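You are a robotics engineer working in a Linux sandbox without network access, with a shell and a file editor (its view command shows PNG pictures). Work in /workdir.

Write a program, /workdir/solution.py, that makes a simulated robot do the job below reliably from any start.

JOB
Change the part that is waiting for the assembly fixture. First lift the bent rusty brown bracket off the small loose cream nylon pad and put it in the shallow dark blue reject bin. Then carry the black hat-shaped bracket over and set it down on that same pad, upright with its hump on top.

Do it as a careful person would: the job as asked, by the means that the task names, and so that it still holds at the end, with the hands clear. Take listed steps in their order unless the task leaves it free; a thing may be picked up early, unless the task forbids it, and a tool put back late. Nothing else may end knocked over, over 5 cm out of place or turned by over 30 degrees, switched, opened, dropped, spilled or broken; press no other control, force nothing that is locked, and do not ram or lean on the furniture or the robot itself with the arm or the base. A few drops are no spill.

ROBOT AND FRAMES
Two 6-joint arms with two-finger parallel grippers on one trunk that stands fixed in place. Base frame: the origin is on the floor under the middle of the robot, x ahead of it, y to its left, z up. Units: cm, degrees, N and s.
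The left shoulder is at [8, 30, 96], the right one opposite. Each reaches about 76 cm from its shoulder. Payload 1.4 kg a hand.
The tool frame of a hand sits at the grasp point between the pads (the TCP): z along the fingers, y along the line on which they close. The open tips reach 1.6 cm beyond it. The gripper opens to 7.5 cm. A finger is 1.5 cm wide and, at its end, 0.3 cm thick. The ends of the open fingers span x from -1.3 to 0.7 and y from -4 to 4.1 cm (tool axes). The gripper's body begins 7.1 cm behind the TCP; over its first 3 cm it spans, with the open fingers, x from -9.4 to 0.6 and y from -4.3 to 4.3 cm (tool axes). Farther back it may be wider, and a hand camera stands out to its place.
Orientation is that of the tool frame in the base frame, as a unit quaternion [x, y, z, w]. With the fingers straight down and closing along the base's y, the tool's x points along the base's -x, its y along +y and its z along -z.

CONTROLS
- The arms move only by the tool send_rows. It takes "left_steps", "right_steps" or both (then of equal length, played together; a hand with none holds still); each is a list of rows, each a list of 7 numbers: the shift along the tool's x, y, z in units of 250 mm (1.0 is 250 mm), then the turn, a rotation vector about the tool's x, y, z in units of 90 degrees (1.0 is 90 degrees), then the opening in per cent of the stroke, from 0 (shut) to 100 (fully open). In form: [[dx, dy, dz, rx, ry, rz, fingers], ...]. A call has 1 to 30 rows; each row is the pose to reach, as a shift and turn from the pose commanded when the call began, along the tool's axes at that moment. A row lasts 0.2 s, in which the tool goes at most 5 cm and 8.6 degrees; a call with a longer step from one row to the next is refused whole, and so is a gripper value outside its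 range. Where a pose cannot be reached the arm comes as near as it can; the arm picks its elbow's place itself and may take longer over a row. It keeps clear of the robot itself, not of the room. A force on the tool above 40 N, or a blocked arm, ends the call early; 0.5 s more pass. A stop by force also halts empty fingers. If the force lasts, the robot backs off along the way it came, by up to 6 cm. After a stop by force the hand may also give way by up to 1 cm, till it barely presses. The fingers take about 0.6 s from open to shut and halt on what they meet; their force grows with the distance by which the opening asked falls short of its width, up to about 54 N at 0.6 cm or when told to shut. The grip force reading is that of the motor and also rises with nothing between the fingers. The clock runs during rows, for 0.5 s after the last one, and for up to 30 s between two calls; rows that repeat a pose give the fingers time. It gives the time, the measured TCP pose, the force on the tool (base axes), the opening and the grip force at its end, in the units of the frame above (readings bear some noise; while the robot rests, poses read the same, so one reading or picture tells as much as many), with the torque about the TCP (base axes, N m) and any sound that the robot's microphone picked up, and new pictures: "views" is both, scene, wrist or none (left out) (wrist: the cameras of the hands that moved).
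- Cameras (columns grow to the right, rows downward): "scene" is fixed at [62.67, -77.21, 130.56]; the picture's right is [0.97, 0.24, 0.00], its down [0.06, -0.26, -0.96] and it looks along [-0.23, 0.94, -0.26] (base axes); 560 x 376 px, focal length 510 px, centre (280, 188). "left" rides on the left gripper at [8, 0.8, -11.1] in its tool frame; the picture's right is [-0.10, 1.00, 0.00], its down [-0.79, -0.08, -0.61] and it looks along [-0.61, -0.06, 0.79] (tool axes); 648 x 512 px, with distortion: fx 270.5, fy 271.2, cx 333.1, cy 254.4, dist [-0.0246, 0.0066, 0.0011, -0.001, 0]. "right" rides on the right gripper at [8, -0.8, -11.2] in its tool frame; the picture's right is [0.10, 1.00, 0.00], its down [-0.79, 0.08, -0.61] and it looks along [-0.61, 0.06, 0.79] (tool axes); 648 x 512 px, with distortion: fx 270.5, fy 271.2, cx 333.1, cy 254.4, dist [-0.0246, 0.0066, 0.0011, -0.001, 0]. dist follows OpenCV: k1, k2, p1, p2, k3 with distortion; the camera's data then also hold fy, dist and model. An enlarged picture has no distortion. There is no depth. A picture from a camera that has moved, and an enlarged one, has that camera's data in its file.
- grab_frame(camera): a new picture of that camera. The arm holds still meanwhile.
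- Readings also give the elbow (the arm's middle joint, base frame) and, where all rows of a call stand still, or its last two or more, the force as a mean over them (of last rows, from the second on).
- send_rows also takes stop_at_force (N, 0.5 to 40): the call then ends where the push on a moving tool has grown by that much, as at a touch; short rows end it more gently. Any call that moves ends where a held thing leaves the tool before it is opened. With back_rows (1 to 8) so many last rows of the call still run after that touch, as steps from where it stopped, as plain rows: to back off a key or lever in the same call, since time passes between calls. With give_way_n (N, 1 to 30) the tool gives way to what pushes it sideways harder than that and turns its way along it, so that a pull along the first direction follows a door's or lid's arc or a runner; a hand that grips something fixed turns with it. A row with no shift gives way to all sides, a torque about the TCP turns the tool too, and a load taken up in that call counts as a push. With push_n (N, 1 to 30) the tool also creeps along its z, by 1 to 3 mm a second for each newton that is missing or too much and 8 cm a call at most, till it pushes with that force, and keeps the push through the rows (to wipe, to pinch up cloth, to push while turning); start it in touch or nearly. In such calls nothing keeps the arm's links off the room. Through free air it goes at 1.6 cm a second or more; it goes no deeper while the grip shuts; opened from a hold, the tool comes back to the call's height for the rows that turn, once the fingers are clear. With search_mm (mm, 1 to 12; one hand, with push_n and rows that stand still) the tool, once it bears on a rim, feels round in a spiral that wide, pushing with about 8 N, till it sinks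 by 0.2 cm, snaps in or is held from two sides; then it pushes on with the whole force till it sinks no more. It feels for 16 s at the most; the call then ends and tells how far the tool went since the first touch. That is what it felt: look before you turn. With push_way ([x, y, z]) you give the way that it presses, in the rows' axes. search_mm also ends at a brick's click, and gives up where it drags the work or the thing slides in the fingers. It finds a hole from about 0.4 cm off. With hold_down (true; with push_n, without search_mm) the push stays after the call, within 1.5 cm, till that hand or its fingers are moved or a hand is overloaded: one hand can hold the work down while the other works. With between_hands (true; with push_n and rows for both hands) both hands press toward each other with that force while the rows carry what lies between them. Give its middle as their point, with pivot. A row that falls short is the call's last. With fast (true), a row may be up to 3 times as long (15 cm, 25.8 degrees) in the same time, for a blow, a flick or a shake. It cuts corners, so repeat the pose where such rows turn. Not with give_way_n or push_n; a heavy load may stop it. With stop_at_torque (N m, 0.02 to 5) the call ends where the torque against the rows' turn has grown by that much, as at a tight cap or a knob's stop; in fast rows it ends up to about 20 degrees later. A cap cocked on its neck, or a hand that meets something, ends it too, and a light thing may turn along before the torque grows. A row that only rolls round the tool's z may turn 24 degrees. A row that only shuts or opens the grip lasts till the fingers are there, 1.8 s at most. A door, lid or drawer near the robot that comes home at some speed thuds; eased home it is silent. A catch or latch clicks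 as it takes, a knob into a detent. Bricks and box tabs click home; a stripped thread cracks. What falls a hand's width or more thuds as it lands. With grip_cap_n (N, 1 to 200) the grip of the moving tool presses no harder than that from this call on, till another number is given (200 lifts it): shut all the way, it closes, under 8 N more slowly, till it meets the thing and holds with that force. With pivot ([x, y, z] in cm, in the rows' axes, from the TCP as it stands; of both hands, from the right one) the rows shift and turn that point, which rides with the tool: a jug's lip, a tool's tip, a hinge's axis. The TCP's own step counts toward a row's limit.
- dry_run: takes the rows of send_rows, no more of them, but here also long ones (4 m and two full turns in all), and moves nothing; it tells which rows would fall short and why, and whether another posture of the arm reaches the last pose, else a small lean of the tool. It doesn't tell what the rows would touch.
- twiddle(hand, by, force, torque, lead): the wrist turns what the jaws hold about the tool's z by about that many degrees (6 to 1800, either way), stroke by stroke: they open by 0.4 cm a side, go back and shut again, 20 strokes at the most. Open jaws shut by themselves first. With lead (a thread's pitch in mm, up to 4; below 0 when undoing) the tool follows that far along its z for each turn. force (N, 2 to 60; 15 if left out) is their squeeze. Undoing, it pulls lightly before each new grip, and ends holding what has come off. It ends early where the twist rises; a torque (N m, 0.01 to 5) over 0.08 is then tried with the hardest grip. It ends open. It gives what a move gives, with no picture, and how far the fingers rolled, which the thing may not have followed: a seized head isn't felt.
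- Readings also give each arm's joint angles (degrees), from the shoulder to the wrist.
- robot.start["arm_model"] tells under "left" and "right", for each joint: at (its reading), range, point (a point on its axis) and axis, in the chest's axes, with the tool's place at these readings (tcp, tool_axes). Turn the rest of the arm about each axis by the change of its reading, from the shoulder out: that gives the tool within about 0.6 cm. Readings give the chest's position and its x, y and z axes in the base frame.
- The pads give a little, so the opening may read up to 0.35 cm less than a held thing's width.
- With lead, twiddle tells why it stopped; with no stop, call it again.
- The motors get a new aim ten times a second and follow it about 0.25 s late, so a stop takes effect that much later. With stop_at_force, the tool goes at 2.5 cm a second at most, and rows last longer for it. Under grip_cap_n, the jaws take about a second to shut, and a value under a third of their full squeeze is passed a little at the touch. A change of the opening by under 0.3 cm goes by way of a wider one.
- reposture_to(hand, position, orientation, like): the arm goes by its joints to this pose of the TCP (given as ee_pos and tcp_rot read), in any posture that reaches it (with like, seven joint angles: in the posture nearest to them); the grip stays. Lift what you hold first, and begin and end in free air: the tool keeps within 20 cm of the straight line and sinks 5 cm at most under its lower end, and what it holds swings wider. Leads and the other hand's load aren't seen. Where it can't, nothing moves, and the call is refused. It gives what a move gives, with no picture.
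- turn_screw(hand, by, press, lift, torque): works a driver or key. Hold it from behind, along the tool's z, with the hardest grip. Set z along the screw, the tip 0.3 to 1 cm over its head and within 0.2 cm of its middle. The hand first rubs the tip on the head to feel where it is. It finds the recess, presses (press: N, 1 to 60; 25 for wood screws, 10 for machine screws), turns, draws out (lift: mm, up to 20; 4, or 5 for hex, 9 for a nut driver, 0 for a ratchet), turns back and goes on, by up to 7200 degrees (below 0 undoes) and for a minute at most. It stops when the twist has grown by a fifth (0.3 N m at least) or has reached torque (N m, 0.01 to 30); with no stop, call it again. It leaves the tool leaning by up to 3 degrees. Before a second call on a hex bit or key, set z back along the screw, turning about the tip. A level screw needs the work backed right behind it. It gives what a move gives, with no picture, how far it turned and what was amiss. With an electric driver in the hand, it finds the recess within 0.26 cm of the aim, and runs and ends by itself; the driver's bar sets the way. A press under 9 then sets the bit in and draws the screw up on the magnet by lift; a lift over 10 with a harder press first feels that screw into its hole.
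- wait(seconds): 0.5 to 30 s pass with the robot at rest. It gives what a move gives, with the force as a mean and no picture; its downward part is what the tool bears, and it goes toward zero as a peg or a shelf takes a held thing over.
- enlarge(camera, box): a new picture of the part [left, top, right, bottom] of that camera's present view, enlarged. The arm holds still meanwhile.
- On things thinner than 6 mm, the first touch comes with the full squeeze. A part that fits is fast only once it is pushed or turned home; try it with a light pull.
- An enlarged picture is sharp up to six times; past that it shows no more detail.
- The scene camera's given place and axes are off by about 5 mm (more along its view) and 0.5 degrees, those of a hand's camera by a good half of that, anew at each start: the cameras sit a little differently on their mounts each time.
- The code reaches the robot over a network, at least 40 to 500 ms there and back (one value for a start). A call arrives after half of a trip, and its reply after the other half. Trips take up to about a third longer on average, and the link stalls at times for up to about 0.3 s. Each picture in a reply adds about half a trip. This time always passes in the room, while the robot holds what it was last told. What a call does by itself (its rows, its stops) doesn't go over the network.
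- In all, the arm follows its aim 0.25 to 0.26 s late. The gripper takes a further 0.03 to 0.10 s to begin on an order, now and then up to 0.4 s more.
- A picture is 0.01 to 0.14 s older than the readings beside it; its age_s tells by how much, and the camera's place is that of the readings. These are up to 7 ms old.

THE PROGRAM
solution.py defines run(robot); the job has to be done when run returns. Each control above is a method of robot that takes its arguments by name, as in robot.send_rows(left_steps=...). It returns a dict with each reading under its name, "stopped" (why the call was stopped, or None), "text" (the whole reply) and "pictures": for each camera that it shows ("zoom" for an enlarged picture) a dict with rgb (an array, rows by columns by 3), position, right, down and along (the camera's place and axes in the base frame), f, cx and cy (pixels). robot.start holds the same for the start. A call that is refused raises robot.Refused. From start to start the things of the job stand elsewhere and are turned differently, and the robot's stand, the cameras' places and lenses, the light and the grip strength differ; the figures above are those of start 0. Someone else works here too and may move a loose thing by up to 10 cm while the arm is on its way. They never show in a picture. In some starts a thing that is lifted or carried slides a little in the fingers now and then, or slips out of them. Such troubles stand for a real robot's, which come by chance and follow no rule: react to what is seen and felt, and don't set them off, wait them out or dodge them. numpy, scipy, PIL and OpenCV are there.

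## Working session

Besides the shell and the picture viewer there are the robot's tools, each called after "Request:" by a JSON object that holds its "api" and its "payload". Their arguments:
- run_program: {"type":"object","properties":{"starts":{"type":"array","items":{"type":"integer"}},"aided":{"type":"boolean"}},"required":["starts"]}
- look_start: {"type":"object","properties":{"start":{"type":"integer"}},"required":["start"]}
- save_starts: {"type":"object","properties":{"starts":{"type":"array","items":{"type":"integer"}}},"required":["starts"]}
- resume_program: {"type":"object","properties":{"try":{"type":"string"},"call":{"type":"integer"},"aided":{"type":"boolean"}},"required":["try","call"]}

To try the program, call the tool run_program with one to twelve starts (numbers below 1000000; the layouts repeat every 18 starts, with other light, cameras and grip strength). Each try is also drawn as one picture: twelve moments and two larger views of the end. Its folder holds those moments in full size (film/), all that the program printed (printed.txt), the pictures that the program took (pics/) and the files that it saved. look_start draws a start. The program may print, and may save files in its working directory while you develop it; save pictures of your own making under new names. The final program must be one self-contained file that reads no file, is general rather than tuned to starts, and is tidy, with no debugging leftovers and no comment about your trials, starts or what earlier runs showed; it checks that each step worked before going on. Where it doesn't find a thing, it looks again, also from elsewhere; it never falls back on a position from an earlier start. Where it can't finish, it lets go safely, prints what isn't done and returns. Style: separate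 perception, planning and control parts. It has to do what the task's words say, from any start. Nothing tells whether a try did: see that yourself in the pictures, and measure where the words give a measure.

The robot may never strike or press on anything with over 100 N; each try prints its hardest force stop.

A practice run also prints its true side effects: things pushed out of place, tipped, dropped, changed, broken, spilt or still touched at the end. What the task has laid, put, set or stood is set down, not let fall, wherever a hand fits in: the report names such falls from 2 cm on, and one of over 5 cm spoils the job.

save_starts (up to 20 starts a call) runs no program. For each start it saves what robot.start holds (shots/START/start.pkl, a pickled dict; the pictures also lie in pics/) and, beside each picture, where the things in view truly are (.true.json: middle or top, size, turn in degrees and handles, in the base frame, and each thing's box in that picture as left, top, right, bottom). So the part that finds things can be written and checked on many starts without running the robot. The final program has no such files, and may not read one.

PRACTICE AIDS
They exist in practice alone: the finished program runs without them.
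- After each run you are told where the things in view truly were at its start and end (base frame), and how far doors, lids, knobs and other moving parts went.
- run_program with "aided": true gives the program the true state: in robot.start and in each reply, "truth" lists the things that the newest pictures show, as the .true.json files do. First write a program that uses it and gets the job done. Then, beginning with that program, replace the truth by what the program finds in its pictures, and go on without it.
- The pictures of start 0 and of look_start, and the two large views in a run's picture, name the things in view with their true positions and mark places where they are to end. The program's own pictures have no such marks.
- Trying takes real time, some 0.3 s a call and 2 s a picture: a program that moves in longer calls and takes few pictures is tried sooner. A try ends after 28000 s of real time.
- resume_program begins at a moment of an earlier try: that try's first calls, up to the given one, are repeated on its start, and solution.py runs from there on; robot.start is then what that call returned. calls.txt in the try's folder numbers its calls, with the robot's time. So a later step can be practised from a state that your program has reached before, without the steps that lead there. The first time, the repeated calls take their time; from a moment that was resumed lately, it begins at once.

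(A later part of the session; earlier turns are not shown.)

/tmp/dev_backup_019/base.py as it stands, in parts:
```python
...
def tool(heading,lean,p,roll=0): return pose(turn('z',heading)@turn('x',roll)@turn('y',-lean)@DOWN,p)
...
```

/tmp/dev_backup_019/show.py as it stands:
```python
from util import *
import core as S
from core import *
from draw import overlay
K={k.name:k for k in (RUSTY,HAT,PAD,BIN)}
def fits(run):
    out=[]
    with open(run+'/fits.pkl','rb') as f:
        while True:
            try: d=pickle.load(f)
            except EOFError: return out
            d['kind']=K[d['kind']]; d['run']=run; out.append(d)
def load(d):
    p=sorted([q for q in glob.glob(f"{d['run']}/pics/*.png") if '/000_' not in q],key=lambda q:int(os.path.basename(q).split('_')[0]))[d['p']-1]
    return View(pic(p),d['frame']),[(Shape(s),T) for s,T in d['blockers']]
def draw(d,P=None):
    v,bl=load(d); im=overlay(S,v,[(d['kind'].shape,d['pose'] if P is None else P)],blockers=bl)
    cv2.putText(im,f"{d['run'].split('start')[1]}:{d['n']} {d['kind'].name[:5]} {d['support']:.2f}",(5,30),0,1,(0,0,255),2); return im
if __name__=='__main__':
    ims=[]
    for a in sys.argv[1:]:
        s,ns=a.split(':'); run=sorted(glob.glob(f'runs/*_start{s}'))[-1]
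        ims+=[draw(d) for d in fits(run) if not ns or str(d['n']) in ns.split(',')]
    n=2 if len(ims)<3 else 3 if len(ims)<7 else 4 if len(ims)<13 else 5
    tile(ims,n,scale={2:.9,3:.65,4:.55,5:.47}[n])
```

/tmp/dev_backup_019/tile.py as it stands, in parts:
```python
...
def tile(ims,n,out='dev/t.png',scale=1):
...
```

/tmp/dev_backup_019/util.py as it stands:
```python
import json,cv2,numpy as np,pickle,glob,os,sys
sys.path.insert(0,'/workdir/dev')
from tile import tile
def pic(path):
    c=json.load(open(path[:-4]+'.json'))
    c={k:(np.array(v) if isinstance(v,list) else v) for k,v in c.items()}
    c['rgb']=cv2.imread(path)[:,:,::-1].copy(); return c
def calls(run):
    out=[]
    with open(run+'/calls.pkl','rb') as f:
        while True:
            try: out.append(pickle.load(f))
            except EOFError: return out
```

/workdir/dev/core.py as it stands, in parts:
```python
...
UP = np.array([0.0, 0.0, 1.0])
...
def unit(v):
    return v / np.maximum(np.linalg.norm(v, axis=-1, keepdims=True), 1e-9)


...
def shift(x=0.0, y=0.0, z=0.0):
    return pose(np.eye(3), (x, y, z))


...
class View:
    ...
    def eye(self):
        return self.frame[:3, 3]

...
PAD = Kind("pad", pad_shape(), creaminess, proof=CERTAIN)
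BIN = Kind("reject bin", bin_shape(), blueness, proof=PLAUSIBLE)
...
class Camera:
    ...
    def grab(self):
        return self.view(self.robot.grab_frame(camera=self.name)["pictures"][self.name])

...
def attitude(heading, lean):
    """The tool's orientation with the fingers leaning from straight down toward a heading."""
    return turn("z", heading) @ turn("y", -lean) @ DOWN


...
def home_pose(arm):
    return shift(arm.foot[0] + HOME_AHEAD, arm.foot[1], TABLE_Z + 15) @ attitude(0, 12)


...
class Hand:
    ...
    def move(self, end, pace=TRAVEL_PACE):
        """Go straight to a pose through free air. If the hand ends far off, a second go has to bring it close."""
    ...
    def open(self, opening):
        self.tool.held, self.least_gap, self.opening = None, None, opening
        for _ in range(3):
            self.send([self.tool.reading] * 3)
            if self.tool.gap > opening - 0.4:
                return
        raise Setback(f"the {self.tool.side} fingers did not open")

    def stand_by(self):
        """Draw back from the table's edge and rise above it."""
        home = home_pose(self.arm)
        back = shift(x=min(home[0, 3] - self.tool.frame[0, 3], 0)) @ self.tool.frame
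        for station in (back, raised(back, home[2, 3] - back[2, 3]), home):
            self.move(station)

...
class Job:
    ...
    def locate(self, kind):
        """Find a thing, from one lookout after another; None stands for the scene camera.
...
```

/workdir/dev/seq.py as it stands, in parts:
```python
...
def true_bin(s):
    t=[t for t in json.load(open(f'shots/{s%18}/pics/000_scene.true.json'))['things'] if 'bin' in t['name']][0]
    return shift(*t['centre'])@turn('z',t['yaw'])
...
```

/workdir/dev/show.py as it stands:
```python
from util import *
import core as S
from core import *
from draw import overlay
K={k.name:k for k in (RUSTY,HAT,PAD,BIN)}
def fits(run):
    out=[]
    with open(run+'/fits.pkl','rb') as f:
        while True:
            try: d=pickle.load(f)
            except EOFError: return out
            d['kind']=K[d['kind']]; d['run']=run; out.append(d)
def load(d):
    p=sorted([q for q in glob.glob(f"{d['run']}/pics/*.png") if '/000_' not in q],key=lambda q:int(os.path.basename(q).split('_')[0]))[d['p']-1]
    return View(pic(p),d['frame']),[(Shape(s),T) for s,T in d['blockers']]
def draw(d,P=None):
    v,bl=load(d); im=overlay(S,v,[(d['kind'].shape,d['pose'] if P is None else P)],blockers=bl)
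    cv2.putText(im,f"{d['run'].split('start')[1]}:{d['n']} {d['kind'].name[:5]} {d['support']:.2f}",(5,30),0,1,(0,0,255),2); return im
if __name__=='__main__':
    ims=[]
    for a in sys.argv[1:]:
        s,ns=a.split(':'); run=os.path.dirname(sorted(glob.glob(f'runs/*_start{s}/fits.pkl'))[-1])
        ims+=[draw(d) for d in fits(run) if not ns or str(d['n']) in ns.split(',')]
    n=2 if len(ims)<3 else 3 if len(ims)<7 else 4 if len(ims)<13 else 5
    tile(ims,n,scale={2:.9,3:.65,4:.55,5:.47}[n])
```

Request:
{"api": "run_program", "payload": {"starts": [1048,1070,126,117,121,1035,1023,1079,1017,1066,1036,400]}}

```text
start 1048: the program ran to its end; ended at 341 s after 170 calls; force stops 0; side effects: none; picture: runs/045_start1048/film.png
truly, at the start (base frame, cm): bent rusty bracket middle [58.0, -5.0, 91.9], turned -90.0 degrees; blue reject bin middle [49.2, 24.0, 95.0], turned 167.0 degrees; black hat bracket middle [51.0, -32.8, 91.1], turned -68.0 degrees; spare nylon rest pad middle [58.0, -5.2, 90.7], turned -90.0 degrees
truly, at the end (base frame, cm): bent rusty bracket middle [49.4, 28.2, 91.5], turned 75.0 degrees; blue reject bin middle [49.2, 24.0, 95.0], turned 167.0 degrees; black hat bracket middle [58.9, -5.3, 92.5], turned 35.0 degrees; spare nylon rest pad middle [57.9, -5.5, 90.7], turned -91.0 degrees
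truly, parts that move: front left clamp arm turns from 0 (shut) to 115 (open) degrees: 115 at the start, 115 to 115 on the way, 115 at the end; fixture clamp switch turns from 0 (shut) to 90 (open) degrees: 0 at the start, 0 to 0 on the way, 0 at the end; main switch turns from 0 (shut) to 90 (open) degrees: 90 at the start, 90 to 90 on the way, 90 at the end
Looking again: the rusty bracket has slipped.
Looking again: the rusty bracket is not where it was.
Done: the rusty bracket is in the reject bin and the hat bracket stands on the pad.

start 1070: the program ran to its end; ended at 217 s after 116 calls; force stops 0; side effects: none; picture: runs/045_start1070/film.png
truly, at the start (base frame, cm): bent rusty bracket middle [58.0, -0.3, 91.9], turned -90.0 degrees; blue reject bin middle [49.6, 22.6, 95.0], turned -1.0 degrees; black hat bracket middle [50.5, -17.8, 91.1], turned 125.0 degrees; spare nylon rest pad middle [58.0, -0.5, 90.7], turned -90.0 degrees
truly, at the end (base frame, cm): bent rusty bracket middle [51.1, 27.3, 91.5], turned 70.0 degrees; blue reject bin middle [49.6, 22.6, 95.0], turned -1.0 degrees; black hat bracket middle [57.8, -1.0, 92.5], turned -135.0 degrees; spare nylon rest pad middle [57.9, -0.8, 90.7], turned -90.0 degrees
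truly, parts that move: fixture clamp switch turns from 0 (shut) to 90 (open) degrees: 0 at the start, 0 to 0 on the way, 0 at the end; front left clamp arm turns from 0 (shut) to 115 (open) degrees: 115 at the start, 115 to 115 on the way, 115 at the end; main switch turns from 0 (shut) to 90 (open) degrees: 90 at the start, 90 to 90 on the way, 90 at the end; gun test button slides from 0 (shut) to 4 (open) mm: -0 at the start, -0 to -0 on the way, -0 at the end
Done: the rusty bracket is in the reject bin and the hat bracket stands on the pad.

start 126: the program ran to its end; ended at 199 s after 120 calls; force stops 0; side effects: none; picture: runs/045_start126/film.png
truly, at the start (base frame, cm): bent rusty bracket middle [58.0, 14.8, 91.9], turned -90.0 degrees; blue reject bin middle [48.7, 49.7, 95.0], turned -25.0 degrees; black hat bracket middle [54.2, -9.8, 91.1], turned 64.0 degrees; spare nylon rest pad middle [58.0, 14.6, 90.7], turned -90.0 degrees
truly, at the end (base frame, cm): bent rusty bracket middle [49.6, 54.1, 91.5], turned 65.0 degrees; blue reject bin middle [48.7, 49.7, 95.0], turned -25.0 degrees; black hat bracket middle [58.3, 14.5, 92.5], turned 43.0 degrees; spare nylon rest pad middle [58.0, 14.6, 90.7], turned -90.0 degrees
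truly, parts that move: front left clamp arm turns from 0 (shut) to 115 (open) degrees: 115 at the start, 115 to 115 on the way, 115 at the end; fixture clamp switch turns from 0 (shut) to 90 (open) degrees: 0 at the start, 0 to 0 on the way, 0 at the end; main switch turns from 0 (shut) to 90 (open) degrees: 90 at the start, 90 to 90 on the way, 90 at the end
Looking again: the hat bracket is not where it was.
Done: the rusty bracket is in the reject bin and the hat bracket stands on the pad.

start 117: the program ran to its end; ended at 225 s after 124 calls; force stops 0; side effects: none; picture: runs/045_start117/film.png
truly, at the start (base frame, cm): bent rusty bracket middle [63.0, -4.4, 91.9], turned -90.0 degrees; blue reject bin middle [50.3, 35.3, 95.0], turned -179.0 degrees; black hat bracket middle [64.7, -27.5, 91.1], turned 0.0 degrees; spare nylon rest pad middle [63.0, -4.6, 90.7], turned -90.0 degrees; fixture clamp switch middle [73.3, -39.0, 98.8], turned to 0.0 degrees (shut 0.0, open 90.0)
truly, at the end (base frame, cm): bent rusty bracket middle [51.8, 30.9, 91.5], turned -71.0 degrees; blue reject bin middle [50.3, 35.3, 95.0], turned -179.0 degrees; black hat bracket middle [63.0, -4.4, 92.5], turned 30.0 degrees; spare nylon rest pad middle [63.0, -4.6, 90.7], turned -91.0 degrees
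truly, parts that move: fixture clamp switch turns from 0 (shut) to 90 (open) degrees: 0 at the start, 0 to 0 on the way, 0 at the end; main switch turns from 0 (shut) to 90 (open) degrees: 90 at the start, 90 to 90 on the way, 90 at the end; front right clamp arm turns from 0 (shut) to 115 (open) degrees: 115 at the start, 115 to 115 on the way, 115 at the end; far clamp switch turns from 0 (shut) to 90 (open) degrees: 90 at the start, 90 to 90 on the way, 90 at the end; emergency stop button slides from 0 (shut) to 8 (open) mm: 0 at the start, 0 to 0 on the way, 0 at the end; air valve lever turns from 0 (shut) to 90 (open) degrees: 90 at the start, 90 to 90 on the way, 90 at the end
Done: the rusty bracket is in the reject bin and the hat bracket stands on the pad.

start 121: the program ran to its end; ended at 243 s after 120 calls; force stops 0; side effects: none; picture: runs/045_start121/film.png
truly, at the start (base frame, cm): bent rusty bracket middle [63.0, -7.7, 91.9], turned -90.0 degrees; blue reject bin middle [52.9, 30.2, 95.0], turned 16.0 degrees; black hat bracket middle [52.2, -9.5, 91.1], turned -53.0 degrees; spare nylon rest pad middle [63.0, -7.9, 90.7], turned -90.0 degrees
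truly, at the end (base frame, cm): bent rusty bracket middle [55.6, 26.4, 91.5], turned -56.0 degrees; blue reject bin middle [52.9, 30.2, 95.0], turned 16.0 degrees; black hat bracket middle [63.2, -8.2, 92.5], turned 30.0 degrees; spare nylon rest pad middle [62.9, -8.1, 90.7], turned -90.0 degrees
truly, parts that move: front left clamp arm turns from 0 (shut) to 115 (open) degrees: 115 at the start, 115 to 115 on the way, 115 at the end
Done: the rusty bracket is in the reject bin and the hat bracket stands on the pad.

start 1035: the program ran to its end; ended at 198 s after 125 calls; force stops 0; side effects: none; picture: runs/045_start1035/film.png
truly, at the start (base frame, cm): bent rusty bracket middle [63.0, -4.4, 91.9], turned -90.0 degrees; blue reject bin middle [50.3, 35.3, 95.0], turned -179.0 degrees; black hat bracket middle [64.7, -27.5, 91.1], turned 0.0 degrees; spare nylon rest pad middle [63.0, -4.6, 90.7], turned -90.0 degrees; fixture clamp switch middle [73.3, -39.0, 98.8], turned to 0.0 degrees (shut 0.0, open 90.0)
truly, at the end (base frame, cm): bent rusty bracket middle [50.3, 37.0, 91.5], turned 73.0 degrees; blue reject bin middle [50.3, 35.3, 95.0], turned -179.0 degrees; black hat bracket middle [63.1, -4.7, 92.5], turned 33.0 degrees; spare nylon rest pad middle [62.9, -4.7, 90.7], turned -90.0 degrees
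truly, parts that move: fixture clamp switch turns from 0 (shut) to 90 (open) degrees: 0 at the start, 0 to 0 on the way, 0 at the end; main switch turns from 0 (shut) to 90 (open) degrees: 90 at the start, 90 to 90 on the way, 90 at the end; front right clamp arm turns from 0 (shut) to 115 (open) degrees: 115 at the start, 115 to 115 on the way, 115 at the end; gun test button slides from 0 (shut) to 4 (open) mm: -0 at the start, -0 to -0 on the way, -0 at the end; far clamp switch turns from 0 (shut) to 90 (open) degrees: 90 at the start, 90 to 90 on the way, 90 at the end; reset button slides from 0 (shut) to 4 (open) mm: -0 at the start, -0 to -0 on the way, -0 at the end; emergency stop button slides from 0 (shut) to 8 (open) mm: 0 at the start, 0 to 0 on the way, 0 at the end; air valve lever turns from 0 (shut) to 90 (open) degrees: 90 at the start, 90 to 90 on the way, 90 at the end
Done: the rusty bracket is in the reject bin and the hat bracket stands on the pad.

start 1023: the program ran to its end; ended at 263 s after 128 calls; force stops 0; side effects: none; picture: runs/045_start1023/film.png
truly, at the start (base frame, cm): bent rusty bracket middle [58.0, 1.6, 91.9], turned -90.0 degrees; blue reject bin middle [46.9, 26.8, 95.0], turned -171.0 degrees; black hat bracket middle [53.2, -24.9, 91.1], turned 83.0 degrees; spare nylon rest pad middle [58.0, 1.4, 90.7], turned -90.0 degrees
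truly, at the end (base frame, cm): bent rusty bracket middle [49.3, 22.7, 91.5], turned -62.0 degrees; blue reject bin middle [46.9, 26.8, 95.0], turned -171.0 degrees; black hat bracket middle [58.0, 0.8, 92.5], turned 35.0 degrees; spare nylon rest pad middle [57.9, 1.0, 90.7], turned -90.0 degrees
truly, parts that move: front left clamp arm turns from 0 (shut) to 115 (open) degrees: 115 at the start, 115 to 115 on the way, 115 at the end; fixture clamp switch turns from 0 (shut) to 90 (open) degrees: 0 at the start, 0 to 0 on the way, 0 at the end; front right clamp arm turns from 0 (shut) to 115 (open) degrees: 115 at the start, 115 to 115 on the way, 115 at the end
Done: the rusty bracket is in the reject bin and the hat bracket stands on the pad.

start 1079: the program ran to its end; ended at 315 s after 156 calls; force stops 0; side effects: none; picture: runs/045_start1079/film.png
truly, at the start (base frame, cm): bent rusty bracket middle [68.0, -16.6, 91.9], turned -90.0 degrees; blue reject bin middle [57.8, 16.2, 95.0], turned 178.0 degrees; black hat bracket middle [59.8, -30.9, 91.1], turned 113.0 degrees; spare nylon rest pad middle [68.0, -16.8, 90.7], turned -90.0 degrees
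truly, at the end (base frame, cm): bent rusty bracket middle [55.1, 16.1, 91.5], turned -171.0 degrees; blue reject bin middle [57.8, 16.2, 95.0], turned 178.0 degrees; black hat bracket middle [68.0, -17.2, 92.5], turned -156.0 degrees; spare nylon rest pad middle [68.0, -16.9, 90.7], turned -89.0 degrees
truly, parts that move: fixture clamp switch turns from 0 (shut) to 90 (open) degrees: 0 at the start, 0 to 0 on the way, 0 at the end; gun test button slides from 0 (shut) to 4 (open) mm: -0 at the start, -0 to -0 on the way, -0 at the end; reset button slides from 0 (shut) to 4 (open) mm: -0 at the start, -0 to -0 on the way, -0 at the end; emergency stop button slides from 0 (shut) to 8 (open) mm: 0 at the start, 0 to 0 on the way, 0 at the end; main switch turns from 0 (shut) to 90 (open) degrees: 90 at the start, 90 to 90 on the way, 90 at the end; far clamp switch turns from 0 (shut) to 90 (open) degrees: 90 at the start, 90 to 90 on the way, 90 at the end; front right clamp arm turns from 0 (shut) to 115 (open) degrees: 115 at the start, 115 to 115 on the way, 115 at the end
Looking again: the rusty bracket has slipped.
Looking again: the rusty bracket did not come over its place.
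Done: the rusty bracket is in the reject bin and the hat bracket stands on the pad.

start 1017: the program ran to its end; ended at 386 s after 186 calls; force stops 0; side effects: none; picture: runs/045_start1017/film.png
truly, at the start (base frame, cm): bent rusty bracket middle [63.0, -4.4, 91.9], turned -90.0 degrees; blue reject bin middle [50.3, 35.3, 95.0], turned -179.0 degrees; black hat bracket middle [64.7, -27.5, 91.1], turned 0.0 degrees; spare nylon rest pad middle [63.0, -4.6, 90.7], turned -90.0 degrees; fixture clamp switch middle [73.3, -39.0, 98.8], turned to 0.0 degrees (shut 0.0, open 90.0)
truly, at the end (base frame, cm): bent rusty bracket middle [51.6, 33.5, 91.5], turned -71.0 degrees; blue reject bin middle [50.3, 35.3, 95.0], turned -179.0 degrees; black hat bracket middle [62.9, -4.6, 92.5], turned 33.0 degrees; spare nylon rest pad middle [62.9, -4.6, 90.7], turned -88.0 degrees
truly, parts that move: fixture clamp switch turns from 0 (shut) to 90 (open) degrees: 0 at the start, 0 to 0 on the way, 0 at the end; main switch turns from 0 (shut) to 90 (open) degrees: 90 at the start, 90 to 90 on the way, 90 at the end; front right clamp arm turns from 0 (shut) to 115 (open) degrees: 115 at the start, 115 to 115 on the way, 115 at the end; gun test button slides from 0 (shut) to 4 (open) mm: -0 at the start, -0 to -0 on the way, -0 at the end; far clamp switch turns from 0 (shut) to 90 (open) degrees: 90 at the start, 90 to 90 on the way, 90 at the end; reset button slides from 0 (shut) to 4 (open) mm: -0 at the start, -0 to -0 on the way, -0 at the end; emergency stop button slides from 0 (shut) to 8 (open) mm: 0 at the start, 0 to 0 on the way, 0 at the end; air valve lever turns from 0 (shut) to 90 (open) degrees: 90 at the start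, 90 to 90 on the way, 90 at the end
Looking again: the left hand has met something.
Looking again: the left hand has met something.
Done: the rusty bracket is in the reject bin and the hat bracket stands on the pad.

start 1066: the program ran to its end; ended at 342 s after 166 calls; force stops 0; side effects: none; picture: runs/045_start1066/film.png
truly, at the start (base frame, cm): bent rusty bracket middle [58.0, -5.0, 91.9], turned -90.0 degrees; blue reject bin middle [49.2, 24.0, 95.0], turned 167.0 degrees; black hat bracket middle [51.0, -32.8, 91.1], turned -68.0 degrees; spare nylon rest pad middle [58.0, -5.2, 90.7], turned -90.0 degrees
truly, at the end (base frame, cm): bent rusty bracket middle [50.4, 19.2, 91.5], turned -85.0 degrees; blue reject bin middle [49.2, 24.0, 95.0], turned 167.0 degrees; black hat bracket middle [59.1, -5.2, 92.5], turned 35.0 degrees; spare nylon rest pad middle [57.9, -5.5, 90.7], turned -90.0 degrees
truly, parts that move: front left clamp arm turns from 0 (shut) to 115 (open) degrees: 115 at the start, 115 to 115 on the way, 115 at the end; fixture clamp switch turns from 0 (shut) to 90 (open) degrees: 0 at the start, 0 to 0 on the way, 0 at the end; main switch turns from 0 (shut) to 90 (open) degrees: 90 at the start, 90 to 90 on the way, 90 at the end; gun test button slides from 0 (shut) to 4 (open) mm: -0 at the start, -0 to -0 on the way, -0 at the end
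Looking again: the rusty bracket has slipped.
Looking again: the rusty bracket has slipped.
Done: the rusty bracket is in the reject bin and the hat bracket stands on the pad.

start 1036: the program ran to its end; ended at 195 s after 118 calls; force stops 0; side effects: none; picture: runs/045_start1036/film.png
truly, at the start (base frame, cm): bent rusty bracket middle [53.0, 9.4, 91.9], turned -90.0 degrees; blue reject bin middle [45.8, 34.4, 95.0], turned -7.0 degrees; black hat bracket middle [41.1, -3.8, 91.1], turned -79.0 degrees; spare nylon rest pad middle [53.0, 9.2, 90.7], turned -90.0 degrees
truly, at the end (base frame, cm): bent rusty bracket middle [44.5, 38.9, 91.5], turned -79.0 degrees; blue reject bin middle [45.8, 34.6, 95.0], turned -7.0 degrees; black hat bracket middle [53.4, 9.1, 92.5], turned 25.0 degrees; spare nylon rest pad middle [53.0, 9.3, 90.7], turned -90.0 degrees
truly, parts that move: front left clamp arm turns from 0 (shut) to 115 (open) degrees: 115 at the start, 115 to 115 on the way, 115 at the end; fixture clamp switch turns from 0 (shut) to 90 (open) degrees: 0 at the start, 0 to 0 on the way, 0 at the end
Done: the rusty bracket is in the reject bin and the hat bracket stands on the pad.

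start 400: the program ran to its end; ended at 251 s after 133 calls; force stops 0; side effects: none; picture: runs/045_start400/film.png
truly, at the start (base frame, cm): bent rusty bracket middle [58.0, -5.0, 91.9], turned -90.0 degrees; blue reject bin middle [49.2, 24.0, 95.0], turned 167.0 degrees; black hat bracket middle [51.0, -32.8, 91.1], turned -68.0 degrees; spare nylon rest pad middle [58.0, -5.2, 90.7], turned -90.0 degrees
truly, at the end (base frame, cm): bent rusty bracket middle [49.4, 28.3, 91.5], turned 76.0 degrees; blue reject bin middle [49.2, 24.0, 95.0], turned 167.0 degrees; black hat bracket middle [58.5, -5.5, 92.5], turned 34.0 degrees; spare nylon rest pad middle [57.6, -5.6, 90.7], turned -88.0 degrees
truly, parts that move: front left clamp arm turns from 0 (shut) to 115 (open) degrees: 115 at the start, 115 to 115 on the way, 115 at the end; fixture clamp switch turns from 0 (shut) to 90 (open) degrees: 0 at the start, 0 to 0 on the way, 0 at the end; main switch turns from 0 (shut) to 90 (open) degrees: 90 at the start, 90 to 90 on the way, 90 at the end; gun test button slides from 0 (shut) to 4 (open) mm: -0 at the start, -0 to -0 on the way, -0 at the end
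Looking again: the rusty bracket has slipped.
Looking again: the pad is not under the hat bracket.
Done: the rusty bracket is in the reject bin and the hat bracket stands on the pad.
```

```bash
cd /workdir && for s in 1017 1079; do echo == $s; grep -n -B16 SETBACK runs/045_start$s/log.txt | grep -v -E "fingers|   hold" | cut -d- -f2- | cut -c1-165 | tail -36; done
```

```text
== 1017
[50 98s]     mv r 27 [ 24.5 -30.  105. ] h0 r0 l12 err [0.2 0.1 0.3] 1 gap 6.49 F [4. 2. 4.] 
[50 98s] GRASP rusty bracket left [52.   6.5 92.1] h-73 r-0 l28 op6.4 c0.0 sp2.8 rm3.1
[51 105s]     mv l 23 [ 52.    6.5 105.3] h-72 r9 l36 err [-0.2  0.2  0.4] 1 gap 6.39 F [-5.  2. -4.] 
[52 107s]     mv l 6 [52.   6.5 97.6] h-73 r1 l29 err [-0.  -0.2  0.3] 1 gap 6.39 F [-9.  3. -2.] 
[53 107s]    follow None
[54 107s]    track rusty bracket [52.6  4.6 91.3] y-75 t1 s0.78 v1.00 d[ 0.4 -1.4  0.1] [ 0. -1. -2.]
[54 107s]    align l same drift [-0.4  1.4 -0.1] twist [-1.  0. -2.]
[54 107s] GRASP rusty bracket left [52.   6.5 92.1] h-73 r-0 l28 op6.4 c0.0 sp2.0 rm3.1
[55 111s]     mv l 5 [52.   6.5 97.8] h-71 r2 l31 err [-0.   0.  -0.1] 1 gap 6.39 F [ 1. -0.  1.] 
[56 114s]     mv l 9 [52.   6.5 95. ] h-73 r0 l28 err [ 0.1 -0.1  0. ] 0 gap 6.39 F [-12.   5.  -4.] 
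[57 114s]    track rusty bracket [52.2  5.9 91.1] y-73 t0 s0.97 v1.00 d[ 0.  -0.1 -0. ] [-0. -0.  0.]
[57 114s]    align l same drift [-0.4  1.4 -0.1] twist [-1.  0. -2.]
[58 117s]     mv l 9 [52.   6.5 92.1] h-72 r0 l28 err [0.6 0.2 2.5] 4 gap 6.39 F [ 5. -5. 11.] 
[59 119s]     mv l 7 [52.1  6.5 92.6] h-73 r1 l28 err [0.5 0.2 1.9] 3 gap 6.39 F [ 2. -3. 14.] 
77:[59 119s] SETBACK the left hand has met something
-
[66 134s]    identify rusty bracket [52.3  6.2 91.2] y-73 t1 s0.87 v1.00 
[67 134s]    follow None
[67 134s] GRASP rusty bracket left [52.1  6.7 92.1] h-73 r0 l28 op6.4 c0.0 sp1.8 rm2.9
[68 154s]     mv l 21 [ 52.1   6.7 105.3] h-72 r10 l38 err [-0.2  0.1  0.5] 1 gap 6.39 F [-5.  1. -3.] 
[69 156s]     mv l 6 [52.1  6.7 97.6] h-73 r3 l30 err [-0.  -0.   0.3] 1 gap 6.39 F [ 5. -2.  3.] 
[70 156s]    follow None
[71 156s]    track rusty bracket [52.3  6.3 91.2] y-72 t0 s0.78 v1.00 d[-0.  0.  0.] [0. 0. 0.]
[71 156s]    align l same drift [-0.4  1.4 -0.1] twist [-1.  0. -2.]
[71 156s] GRASP rusty bracket left [52.1  6.7 92.1] h-73 r0 l28 op6.4 c0.0 sp2.0 rm2.9
[72 161s]     mv l 9 [52.1  6.7 95. ] h-73 r0 l28 err [ 0.  -0.  -0.4] 1 gap 6.39 F [-6.  2. -1.] 
[73 161s]    track rusty bracket [52.3  6.2 91.1] y-73 t0 s0.99 v1.00 d[-0. -0. -0.] [-0. -0.  0.]
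[73 161s]    align l same drift [-0.4  1.4 -0.1] twist [-0.  0. -2.]
[74 164s]     mv l 8 [52.1  6.7 92.1] h-73 r-0 l28 err [0.4 0.1 2.6] 3 gap 6.39 F [ 6. -5. 12.] 
[75 167s]     mv l 7 [52.2  6.7 92.6] h-73 r1 l28 err [0.5 0.1 2. ] 4 gap 6.39 F [ 5. -4. 15.] 
100:[75 167s] SETBACK the left hand has met something
== 1079
[51 107s]    track rusty bracket [ 61.3 -41.2  91.1] y-149 t0 s0.84 v1.00 d[ 0.1  0.  -0.1] [-0. -0. -0.]
[51 107s]    align r same drift [-0.6 -0.3 -0.6] twist [-1.  2.  4.]
[52 110s]     mv r 9 [ 59.4 -42.4  92.5] h31 r1 l40 err [-0.1  0.1 -0.2] 1 gap 6.33 F [ 7. -4.  0.] 
[53 112s]     mv r 2 [ 59.4 -42.3  92.4] h31 r1 l39 err [-0.1  0.1 -0.1] 0 gap 6.33 F [ 4. -2.  0.] 
[54 113s]     mv r 2 [ 59.4 -42.3  92.4] h31 r1 l39 err [-0.1  0.  -0.1] 0 gap 6.33 F [-0. -0. -1.] 
[55 114s]     mv r 2 [ 59.4 -42.3  92.4] h31 r1 l39 err [ 0.1 -0.   0.5] 1 gap 6.33 F [-3.  2. -4.] 
[56 114s]    track rusty bracket [ 61.4 -41.2  91.1] y-149 t0 s0.87 v1.00 d[ 0.2  0.  -0. ] [ 0. -0. -0.]
[56 114s]    align r same drift [-0.7 -0.4 -0.6] twist [-1.  2.  4.]
[57 116s]     mv r 3 [ 59.4 -42.4  92.5] h31 r0 l40 err [0.  0.  0.4] 0 gap 6.33 F [10. -4.  2.] 
[58 117s]     mv r 2 [ 59.4 -42.3  92.6] h31 r0 l40 err [ 0.1 -0.   0.2] 0 gap 6.33 F [10. -5.  2.] 
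[59 118s]     mv r 2 [ 59.4 -42.4  92.6] h31 r0 l40 err [-0.1  0.  -0.4] 0 gap 6.33 F [ 2. -1.  1.] 
[60 120s]     mv r 2 [ 59.4 -42.3  92.4] h31 r1 l40 err [-0.1  0.1 -0.2] 0 gap 6.33 F [-1.  0. -1.] 
[61 120s]    track rusty bracket [ 61.3 -41.2  91.2] y-149 t0 s0.83 v1.00 d[0.  0.1 0. ] [0. 0. 0.]
[61 120s]    align r same drift [-0.7 -0.4 -0.6] twist [-0.  2.  4.]
[62 122s]     mv r 5 [ 59.2 -42.4  92.1] h31 r1 l39 err [0.  0.1 0.1] 0 gap 4.37 F [ 8. -4.  2.] 
80:[63 125s] SETBACK the rusty bracket has slipped
-
[94 192s] GOAL reject bin [55.9  7.3 94.6] h83 r-23 l29 [56.8  9.4 92.9] y-100 t26 c8.4 sp0.7 rm1.1
[94 192s] GOAL reject bin [55.9  7.3 94.6] h83 r-23 l29 [56.8  9.4 92.9] y-100 t26 c8.4 sp0.7 rm1.1
[95 198s]     mv r 4 [ 55.9   7.3 107.1] h77 r-34 l42 err [ 0.3  0.1 -1. ] 1 gap 4.37 F [-9. -7. -8.] 
[96 198s]    follow s0.61 v0.86 d[ 0.  0. -0.]
[97 198s]    track reject bin [58.8 16.8 94.6] y-4 t5 s0.90 v0.34 d[ 1.2 -0.1 -0.4] [1. 5. 2.]
[97 198s]    align r SLID drift [ 0.1 -0.1 -1.8] twist [2. 4. 1.]
[97 198s] GOAL reject bin [57.  11.7 93.5] h-5 r25 l39 [59.5 12.1 92.3] y176 t24 c11.8 sp0.7 rm0.4
[97 198s] GOAL reject bin [57.  11.7 93.5] h-5 r25 l39 [59.5 12.1 92.3] y176 t24 c11.8 sp0.7 rm0.4
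[98 207s]     mv r 28 [ 57.   11.7 106.8] h2 r35 l53 err [-0.2  0.1  0.2] 1 gap 4.37 F [5. 4. 2.] 
[99 209s]     mv r 3 [ 57.   11.7 106. ] h3 r36 l55 err [-0.2  0.1  0.9] 1 gap 4.37 F [-7. -6. -4.] 
[100 209s]    follow s0.71 v0.65 d[0. 0. 0.]
[101 209s]    track reject bin [58.1 17.3 95.5] y-7 t2 s0.68 v0.41 d[-1.8  0.7  0.5] [ 0. -2. -3.]
[101 209s]    align r SLID drift [ 0.1 -0.1 -2.3] twist [ 4. -1.  1.]
[101 209s] GOAL reject bin [54.1 15.1 94.5] h-8 r36 l33 [56.4 15.9 93.1] y179 t37 c10.9 sp1.4 rm0.5
145:[101 209s] SETBACK the rusty bracket did not come over its place
```

```bash
cd /workdir && echo == 400; grep -B14 "SETBACK the pad" runs/045_start400/log.txt | grep -v -E "fingers" | cut -c1-165; echo == 1036; grep -v fingers runs/045_start1036/log.txt | awk '/GOAL reject/{f=1} f{print} /TOUCH/{if(f)c++} c&&/track rusty/{exit}' | cut -c1-165 | head -50
```

```text
== 400
[103 202s]     mv r 2 [ 50.7 -32.1  96.7] h-68 r-1 l39 err [ 0.1 -0.1  0.1] 0 gap 4.33 F [-9. -2. -5.] 
[104 204s]     mv r 5 [ 44.8 -32.1  96.7] h-68 r-1 l39 err [ 0.  -0.1 -0.5] 1 gap 4.33 F [5. 0. 1.] 
[105 210s]     mv r 28 [51.2 -6.1 96.7] h34 r0 l40 err [-0.4 -0.3  0.4] 1 gap 4.33 F [-5. -3. -4.] 
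[106 212s]     mv r 4 [51.2 -6.1 96.7] h34 r0 l40 err [0.  0.3 0.3] 1 gap 4.33 F [-2.  0. -1.] 
[107 213s]     mv r 5 [57.2 -6.1 96.7] h34 r0 l40 err [-0.2 -0.  -0.7] 2 gap 4.33 F [2. 2. 0.] 
[108 213s]    follow s0.89 v0.39 d[ 0.  0. -0.]
[109 213s]    hold [ 0.   -0.   -0.01] [-0. -0.  0.] s0.86 gap 4.33 tip [ 0.2   0.   -0.85]
[109 213s]    track pad [56.5 -6.4 88.5] y-1 t5 s0.95 v1.00 d[-1.3 -0.7 -2.2] [3. 4. 0.]
[109 213s]    align r SLID drift [-0.5  0.2  3. ] twist [ 5. -7. -1.]
[109 213s] GOAL pad [56.5 -7.2 93.3] h35 r0 l39 [57.1 -6.7 92.5] y-145 t0 c0.4 sp3.0 rm3.0
[110 217s]     mv r 8 [56.5 -7.2 96.7] h35 r0 l39 err [ 0.1 -0.  -0.1] 0 gap 4.33 F [-1.  0. -1.] 
[111 218s]     mv r 5 [56.5 -7.2 95.3] h34 r-0 l39 err [-0.  -0.1  0.1] 0 gap 4.33 F [3. 1. 1.] 
[112 218s]    hold [-0.    0.02  0.01] [-1. -0. -0.] s0.87 gap 4.33 tip [ 0.21  0.03 -0.84]
[112 218s]    track pad [57.3 -5.8 90.7] y-1 t1 s0.11 v0.42 d[0.2 0.9 0. ] [ 1. -1.  0.]
[112 218s] SETBACK the pad is not under the hat bracket
== 1036
[58 95s] GOAL reject bin [45.  41.4 92.3] h-79 r0 l8 [45.  41.5 91.5] y-79 t0 c0.9 sp2.8 rm3.3
[58 95s] GOAL reject bin [45.  41.4 92.3] h-79 r0 l8 [45.  41.5 91.5] y-79 t0 c0.9 sp2.8 rm3.3
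[58 95s] GOAL reject bin [45.  41.4 92.3] h-79 r0 l8 [45.  41.5 91.5] y-79 t0 c0.9 sp2.8 rm3.3
[59 98s]     mv l 7 [ 41.7   8.6 104.8] h-89 r9 l14 err [ 0.   0.1 -0.5] 1 gap 4.32 F [-1.  1. -3.] 
[60 103s]     mv l 20 [ 45.   41.4 104.8] h-79 r10 l7 err [-0.4 -0.4  0.3] 2 gap 4.32 F [-1. -1. -2.] 
[61 103s]    follow s0.88 v1.00 d[-0.  0. -0.]
[62 103s]    hold [ 0.    0.01 -0.02] [-0. -0. -0.] s0.95 gap 4.32 tip [-0.31 -0.02 -0.9 ]
[62 103s]    track reject bin [46.1 39.2 94.8] y172 t4 s0.97 v0.38 d[ 0.2 -0.7 -0.2] [-0. -4. -1.]
[62 103s]    align l SLID drift [-0.3  2.1  0.1] twist [ 5.  1. -2.]
[62 103s] GOAL reject bin [44.5 40.8 92.2] h-80 r0 l8 [44.5 40.8 91.5] y-80 t0 c0.1 sp2.8 rm3.3
[63 108s]     mv l 18 [44.5 40.8 99.2] h-80 r0 l8 err [0.3 0.3 0.4] 1 gap 4.32 F [ 1. -0.  0.] 
[64 108s]    follow s0.87 v0.95 d[-0.  0. -0.]
[65 112s]     mv l 16 [44.5 40.8 94.2] h-80 r1 l8 err [-0.   0.1 -0.7] 1 gap 4.32 F [3. 1. 1.] 
[66 112s]    hold [ 0.   -0.01  0.02] [-0.  0.  0.] s0.90 gap 4.32 tip [-0.31 -0.01 -0.88]
[67 114s]     mv l 3 [44.4 40.8 93. ] h-80 r-0 l8 err [-0.1  0.   0.2] 0 gap 4.32 F [ 3.  1. -0.] 
[68 115s]     mv l 3 [44.4 40.8 92.6] h-80 r-0 l8 err [0.  0.  0.2] 0 gap 4.32 F [5. 1. 2.] 
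[69 117s]     mv l 3 [44.4 40.9 92.2] h-80 r-0 l8 err [0.  0.  0.4] 0 gap 4.32 F [ 7. -0.  4.] 
[70 118s]     mv l 3 [44.4 40.9 92.1] h-80 r0 l7 err [-0.   0.   0.5] 0 gap 4.32 F [5. 1. 7.] 
[71 119s]     mv l 3 [44.4 40.9 93.6] h-80 r0 l7 err [ 0.  -0.  -0.9] 0 gap 4.32 F [ 1.  0. -0.] 
[71 119s] TOUCH True above 0.42 leeway 2.5 load [44.4 40.9 91.9] y-81 t1
[72 121s]     mv l 3 [44.4 40.9 92.7] h-80 r0 l7 err [-0.  0.  0.] 0 gap 5.82 F [-1. -0. -1.] 
[73 125s]     mv l 20 [ 44.4  40.9 104.7] h-80 r4 l7 err [ 0.3  0.  -0.2] 0 gap 5.82 F [6. 1. 3.] 
[74 125s]    track rusty bracket [43.7 41.  91.9] y-81 t5 s0.98 v1.00 d[-0.7  0.1  0.4] [ 1.  5. -0.]
```

```bash
cd /workdir && cat > dev/t38.py <<'E'
from seq import *
A=[]
for run in sorted(glob.glob('runs/0*')):
    if int(run[5:8])<25 or not os.path.exists(run+'/fits.pkl'): continue
    s=int(run.split('start')[1]); T=true_bin(s); F=[d for d in fits(run) if d['kind'] is BIN and d['name']=='identify' and d['n']<13]
    if not F: continue
    d=max(F,key=lambda d:d['support']*min(1,.38+.8*d['seen'])); P=d['pose']; eye=d['frame'][:3,3]
    q=eye+(P[:3,3]-eye)*(95-eye[2])/(P[2,3]-eye[2]); u=unit((T[:3,3]-eye)*(1,1,0))
    A.append((s,(P[:3,3]-T[:3,3])@u,(q-T[:3,3])@u,(P[:3,3]-T[:3,3])@np.cross(u,UP),P[2,3]-95,d['support'],d['seen'],*eye))
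A=np.array(list({a[0]:a for a in A}.values())); np.set_printoptions(suppress=True,linewidth=200)
print(len(A),A[:,1:5].mean(0).round(2),A[:,1:5].std(0).round(2),np.corrcoef(A[:,1],A[:,2])[0,1])
for w in (0,.1,.2,.3,.4,.5,.7): e=A[:,1]*(1-w)+w*A[:,2]; print(w,e.mean().round(2),e.std().round(2),np.sort(np.abs(e))[-6:].round(1))
print(A[np.abs(A[:,1])>2.5].round(1))
E
python3 dev/t38.py; grep -m3 "reject bin" runs/045_start1017/log.txt | cut -c1-120; python3 dev/show.py 1036:7,62 400:109,112 1017:7,57
```

```text
92 [ 0.97  0.99 -0.14  0.03] [4.85 3.52 2.69 0.91] 0.8329686216866116
0 0.97 4.85 [ 3.8  3.9  4.2  5.4  6.9 45.2]
0.1 0.98 4.66 [ 3.6  3.7  3.7  4.7  6.5 43.6]
0.2 0.98 4.48 [ 3.4  3.5  3.8  4.   6.1 42.1]
0.3 0.98 4.32 [ 3.2  3.3  3.3  4.3  5.6 40.5]
0.4 0.98 4.16 [ 2.9  3.1  3.1  4.8  5.2 38.9]
0.5 0.98 4.01 [ 2.8  3.1  3.2  4.8  5.3 37.3]
0.7 0.99 3.77 [ 3.   3.5  4.   4.5  6.3 34.1]
[[ 259.     3.8    1.5    2.6   -0.9    0.5    1.   130.8   37.8  125.9]
 [ 274.     2.9    7.7    0.2    1.1    0.8    1.    53.4 -121.   130.9]
 [ 276.     3.3    2.8   -1.7   -0.2    0.7    1.   117.5   39.8  134.5]
 [ 331.     3.9    1.7    1.3   -1.1    0.6    1.   129.4   36.9  134.1]
 [ 400.     3.6   -0.3   -0.2   -1.2    0.8    1.    52.8  -85.8  127.4]
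 [1017.     6.9    2.7    0.3   -1.9    0.9    0.4   21.   -71.8  146.9]
 [1036.     5.4   -1.7    0.    -2.     0.9    1.    45.9  -91.9  130.4]
 [1079.    -3.5   -0.    -0.8    1.7    0.8    0.8   28.6  -80.5  143. ]
 [ 121.    45.2   29.3  -24.8   -4.4    0.8    0.8   44.4  -80.6  133.5]
 [ 126.     4.2   -0.7    1.    -1.7    0.9    1.    42.7  -76.5  139.4]]
[7 12s]    identify reject bin [52.2 41.2 93.4] y2 t1 s0.85 v0.43 
[8 12s]    identify reject bin [52.5 41.9 93.1] y2 t1 s0.92 v0.43 
[128 278s] GOAL reject bin [52.4 37.8 92.4] h-70 r-1 l35 [52.6 37.4 91.5] y-70 t0 c1.1 sp2.1 rm3.0
```

View /workdir/dev/t.png

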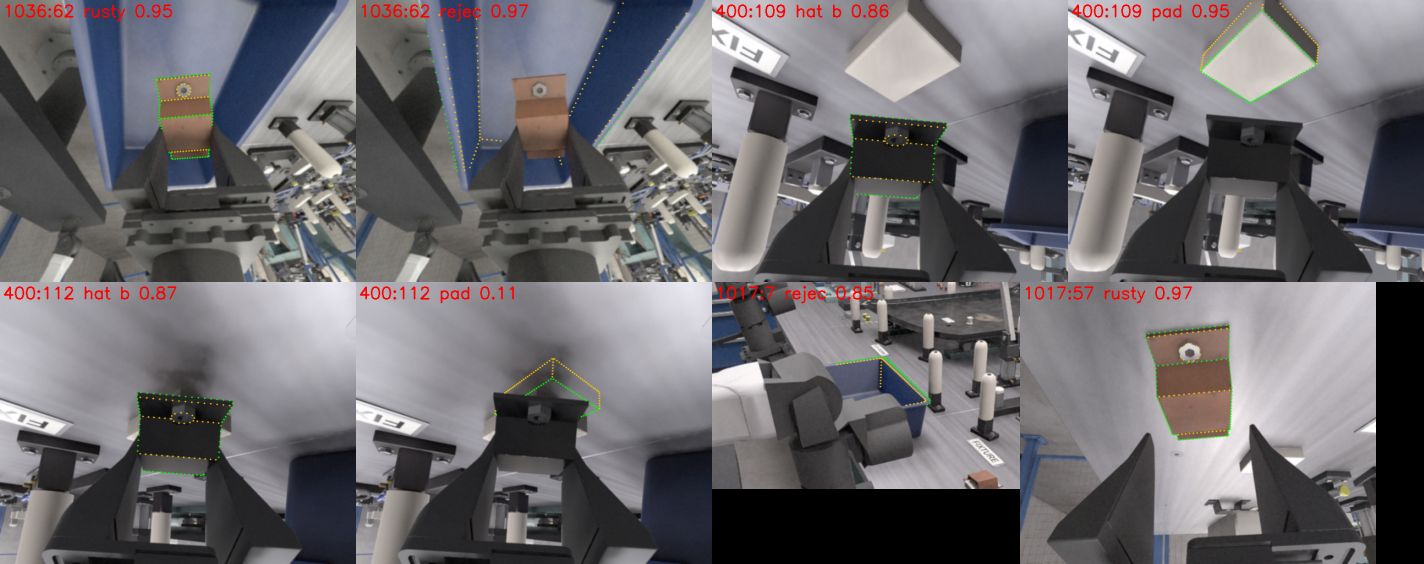

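```bash
cd /workdir && grep "reject bin" runs/045_start121/log.txt | head -3 | cut -c1-120; grep -E "align|track pad|TOUCH" runs/045_start400/log.txt | tail -14 | cut -c1-140; python3 - <<'E'
import sys; sys.path.insert(0,'dev')
from show import *
F=fits('runs/045_start400'); L=[d for d in F if d['kind'] is PAD][:3:2]+[d for d in fits('runs/045_start121') if d['kind'] is BIN][:2]
tile([draw(d) for d in L],2,scale=1)
E
cp solution.py /tmp/solution_045.py; cat dev/core.py - > solution.py <<'E'


def run(robot):
    import pickle
    job = Job(robot)
    for hand in job.hands:
        hand.stand_by()
    job.locate(BIN)
    out = dict(scene=job.bin_in_scene, eye=job.scene.frame, views=[])
    left, right = job.hands
    def shot(hand):
        v = hand.camera.grab()
        out['views'].append(dict(rgb=v.rgb.astype(np.float16), focal=v.focal, centre=v.centre, frame=v.frame, tool=hand.tool.frame, gap=hand.tool.gap))
    shot(left)
    for hand in job.hands:
        home = home_pose(hand.arm)
        d = job.bin_in_scene[:3, 3] - home[:3, 3]
        hand.move(shift(*home[:3, 3]) @ attitude(np.degrees(np.arctan2(d[1], d[0])), 35))
        shot(hand)
    pickle.dump(out, open('home.pkl', 'wb'))
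E
```

```text
[6 10s]    identify reject bin [53.4 29.6 94.6] y15 t1 s0.68 v1.00 
[7 10s]    identify reject bin [31.6 77.2 90.6] y-0 t3 s0.82 v0.77 
[66 129s] GOAL reject bin [55.4 25.8 92.5] h-56 r-0 l28 [55.6 25.6 91.5] y-57 t0 c1.2 sp3.5 rm3.2
[71 143s]    align l SLID drift [-1.5 -1.3  0.2] twist [ 7. -1.  3.]
[81 161s] TOUCH True above -0.10 leeway 2.5 load [48.2 27.6 91.4] y71 t0
[92 184s]    align r same drift [-0.5  0.1  0.7] twist [-5. -3.  1.]
[95 190s]    align r same drift [-0.5  0.1  0.7] twist [-5. -3.  1.]
[97 193s]    align r same drift [-0.5  0.2  0.7] twist [-5. -2.  1.]
[109 213s]    track pad [56.5 -6.4 88.5] y-1 t5 s0.95 v1.00 d[-1.3 -0.7 -2.2] [3. 4. 0.]
[109 213s]    align r SLID drift [-0.5  0.2  3. ] twist [ 5. -7. -1.]
[112 218s]    track pad [57.3 -5.8 90.7] y-1 t1 s0.11 v0.42 d[0.2 0.9 0. ] [ 1. -1.  0.]
[116 222s]    track pad [58.7 -5.9 92.6] y-1 t2 s0.83 v0.53 d[1.5 0.8 1.9] [ 2. -1.  0.]
[116 222s]    align r same drift [-1.9 -0.3  1.2] twist [ 7. -6. -2.]
[119 225s]    track pad [56.9 -6.7 90.8] y-2 t2 s0.88 v0.84 d[-0.3  0.   0.1] [-1. -2. -1.]
[119 225s]    align r same drift [-1.5 -0.4  1.1] twist [ 4. -5. -2.]
[122 229s]    track pad [56.7 -6.7 90.4] y-1 t0 s0.74 v0.53 d[-0.4 -0.  -0.3] [0. 0. 0.]
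[128 238s] TOUCH True above -0.04 leeway 0.9 load [57.5 -6.5 92.5] y-148 t3
```

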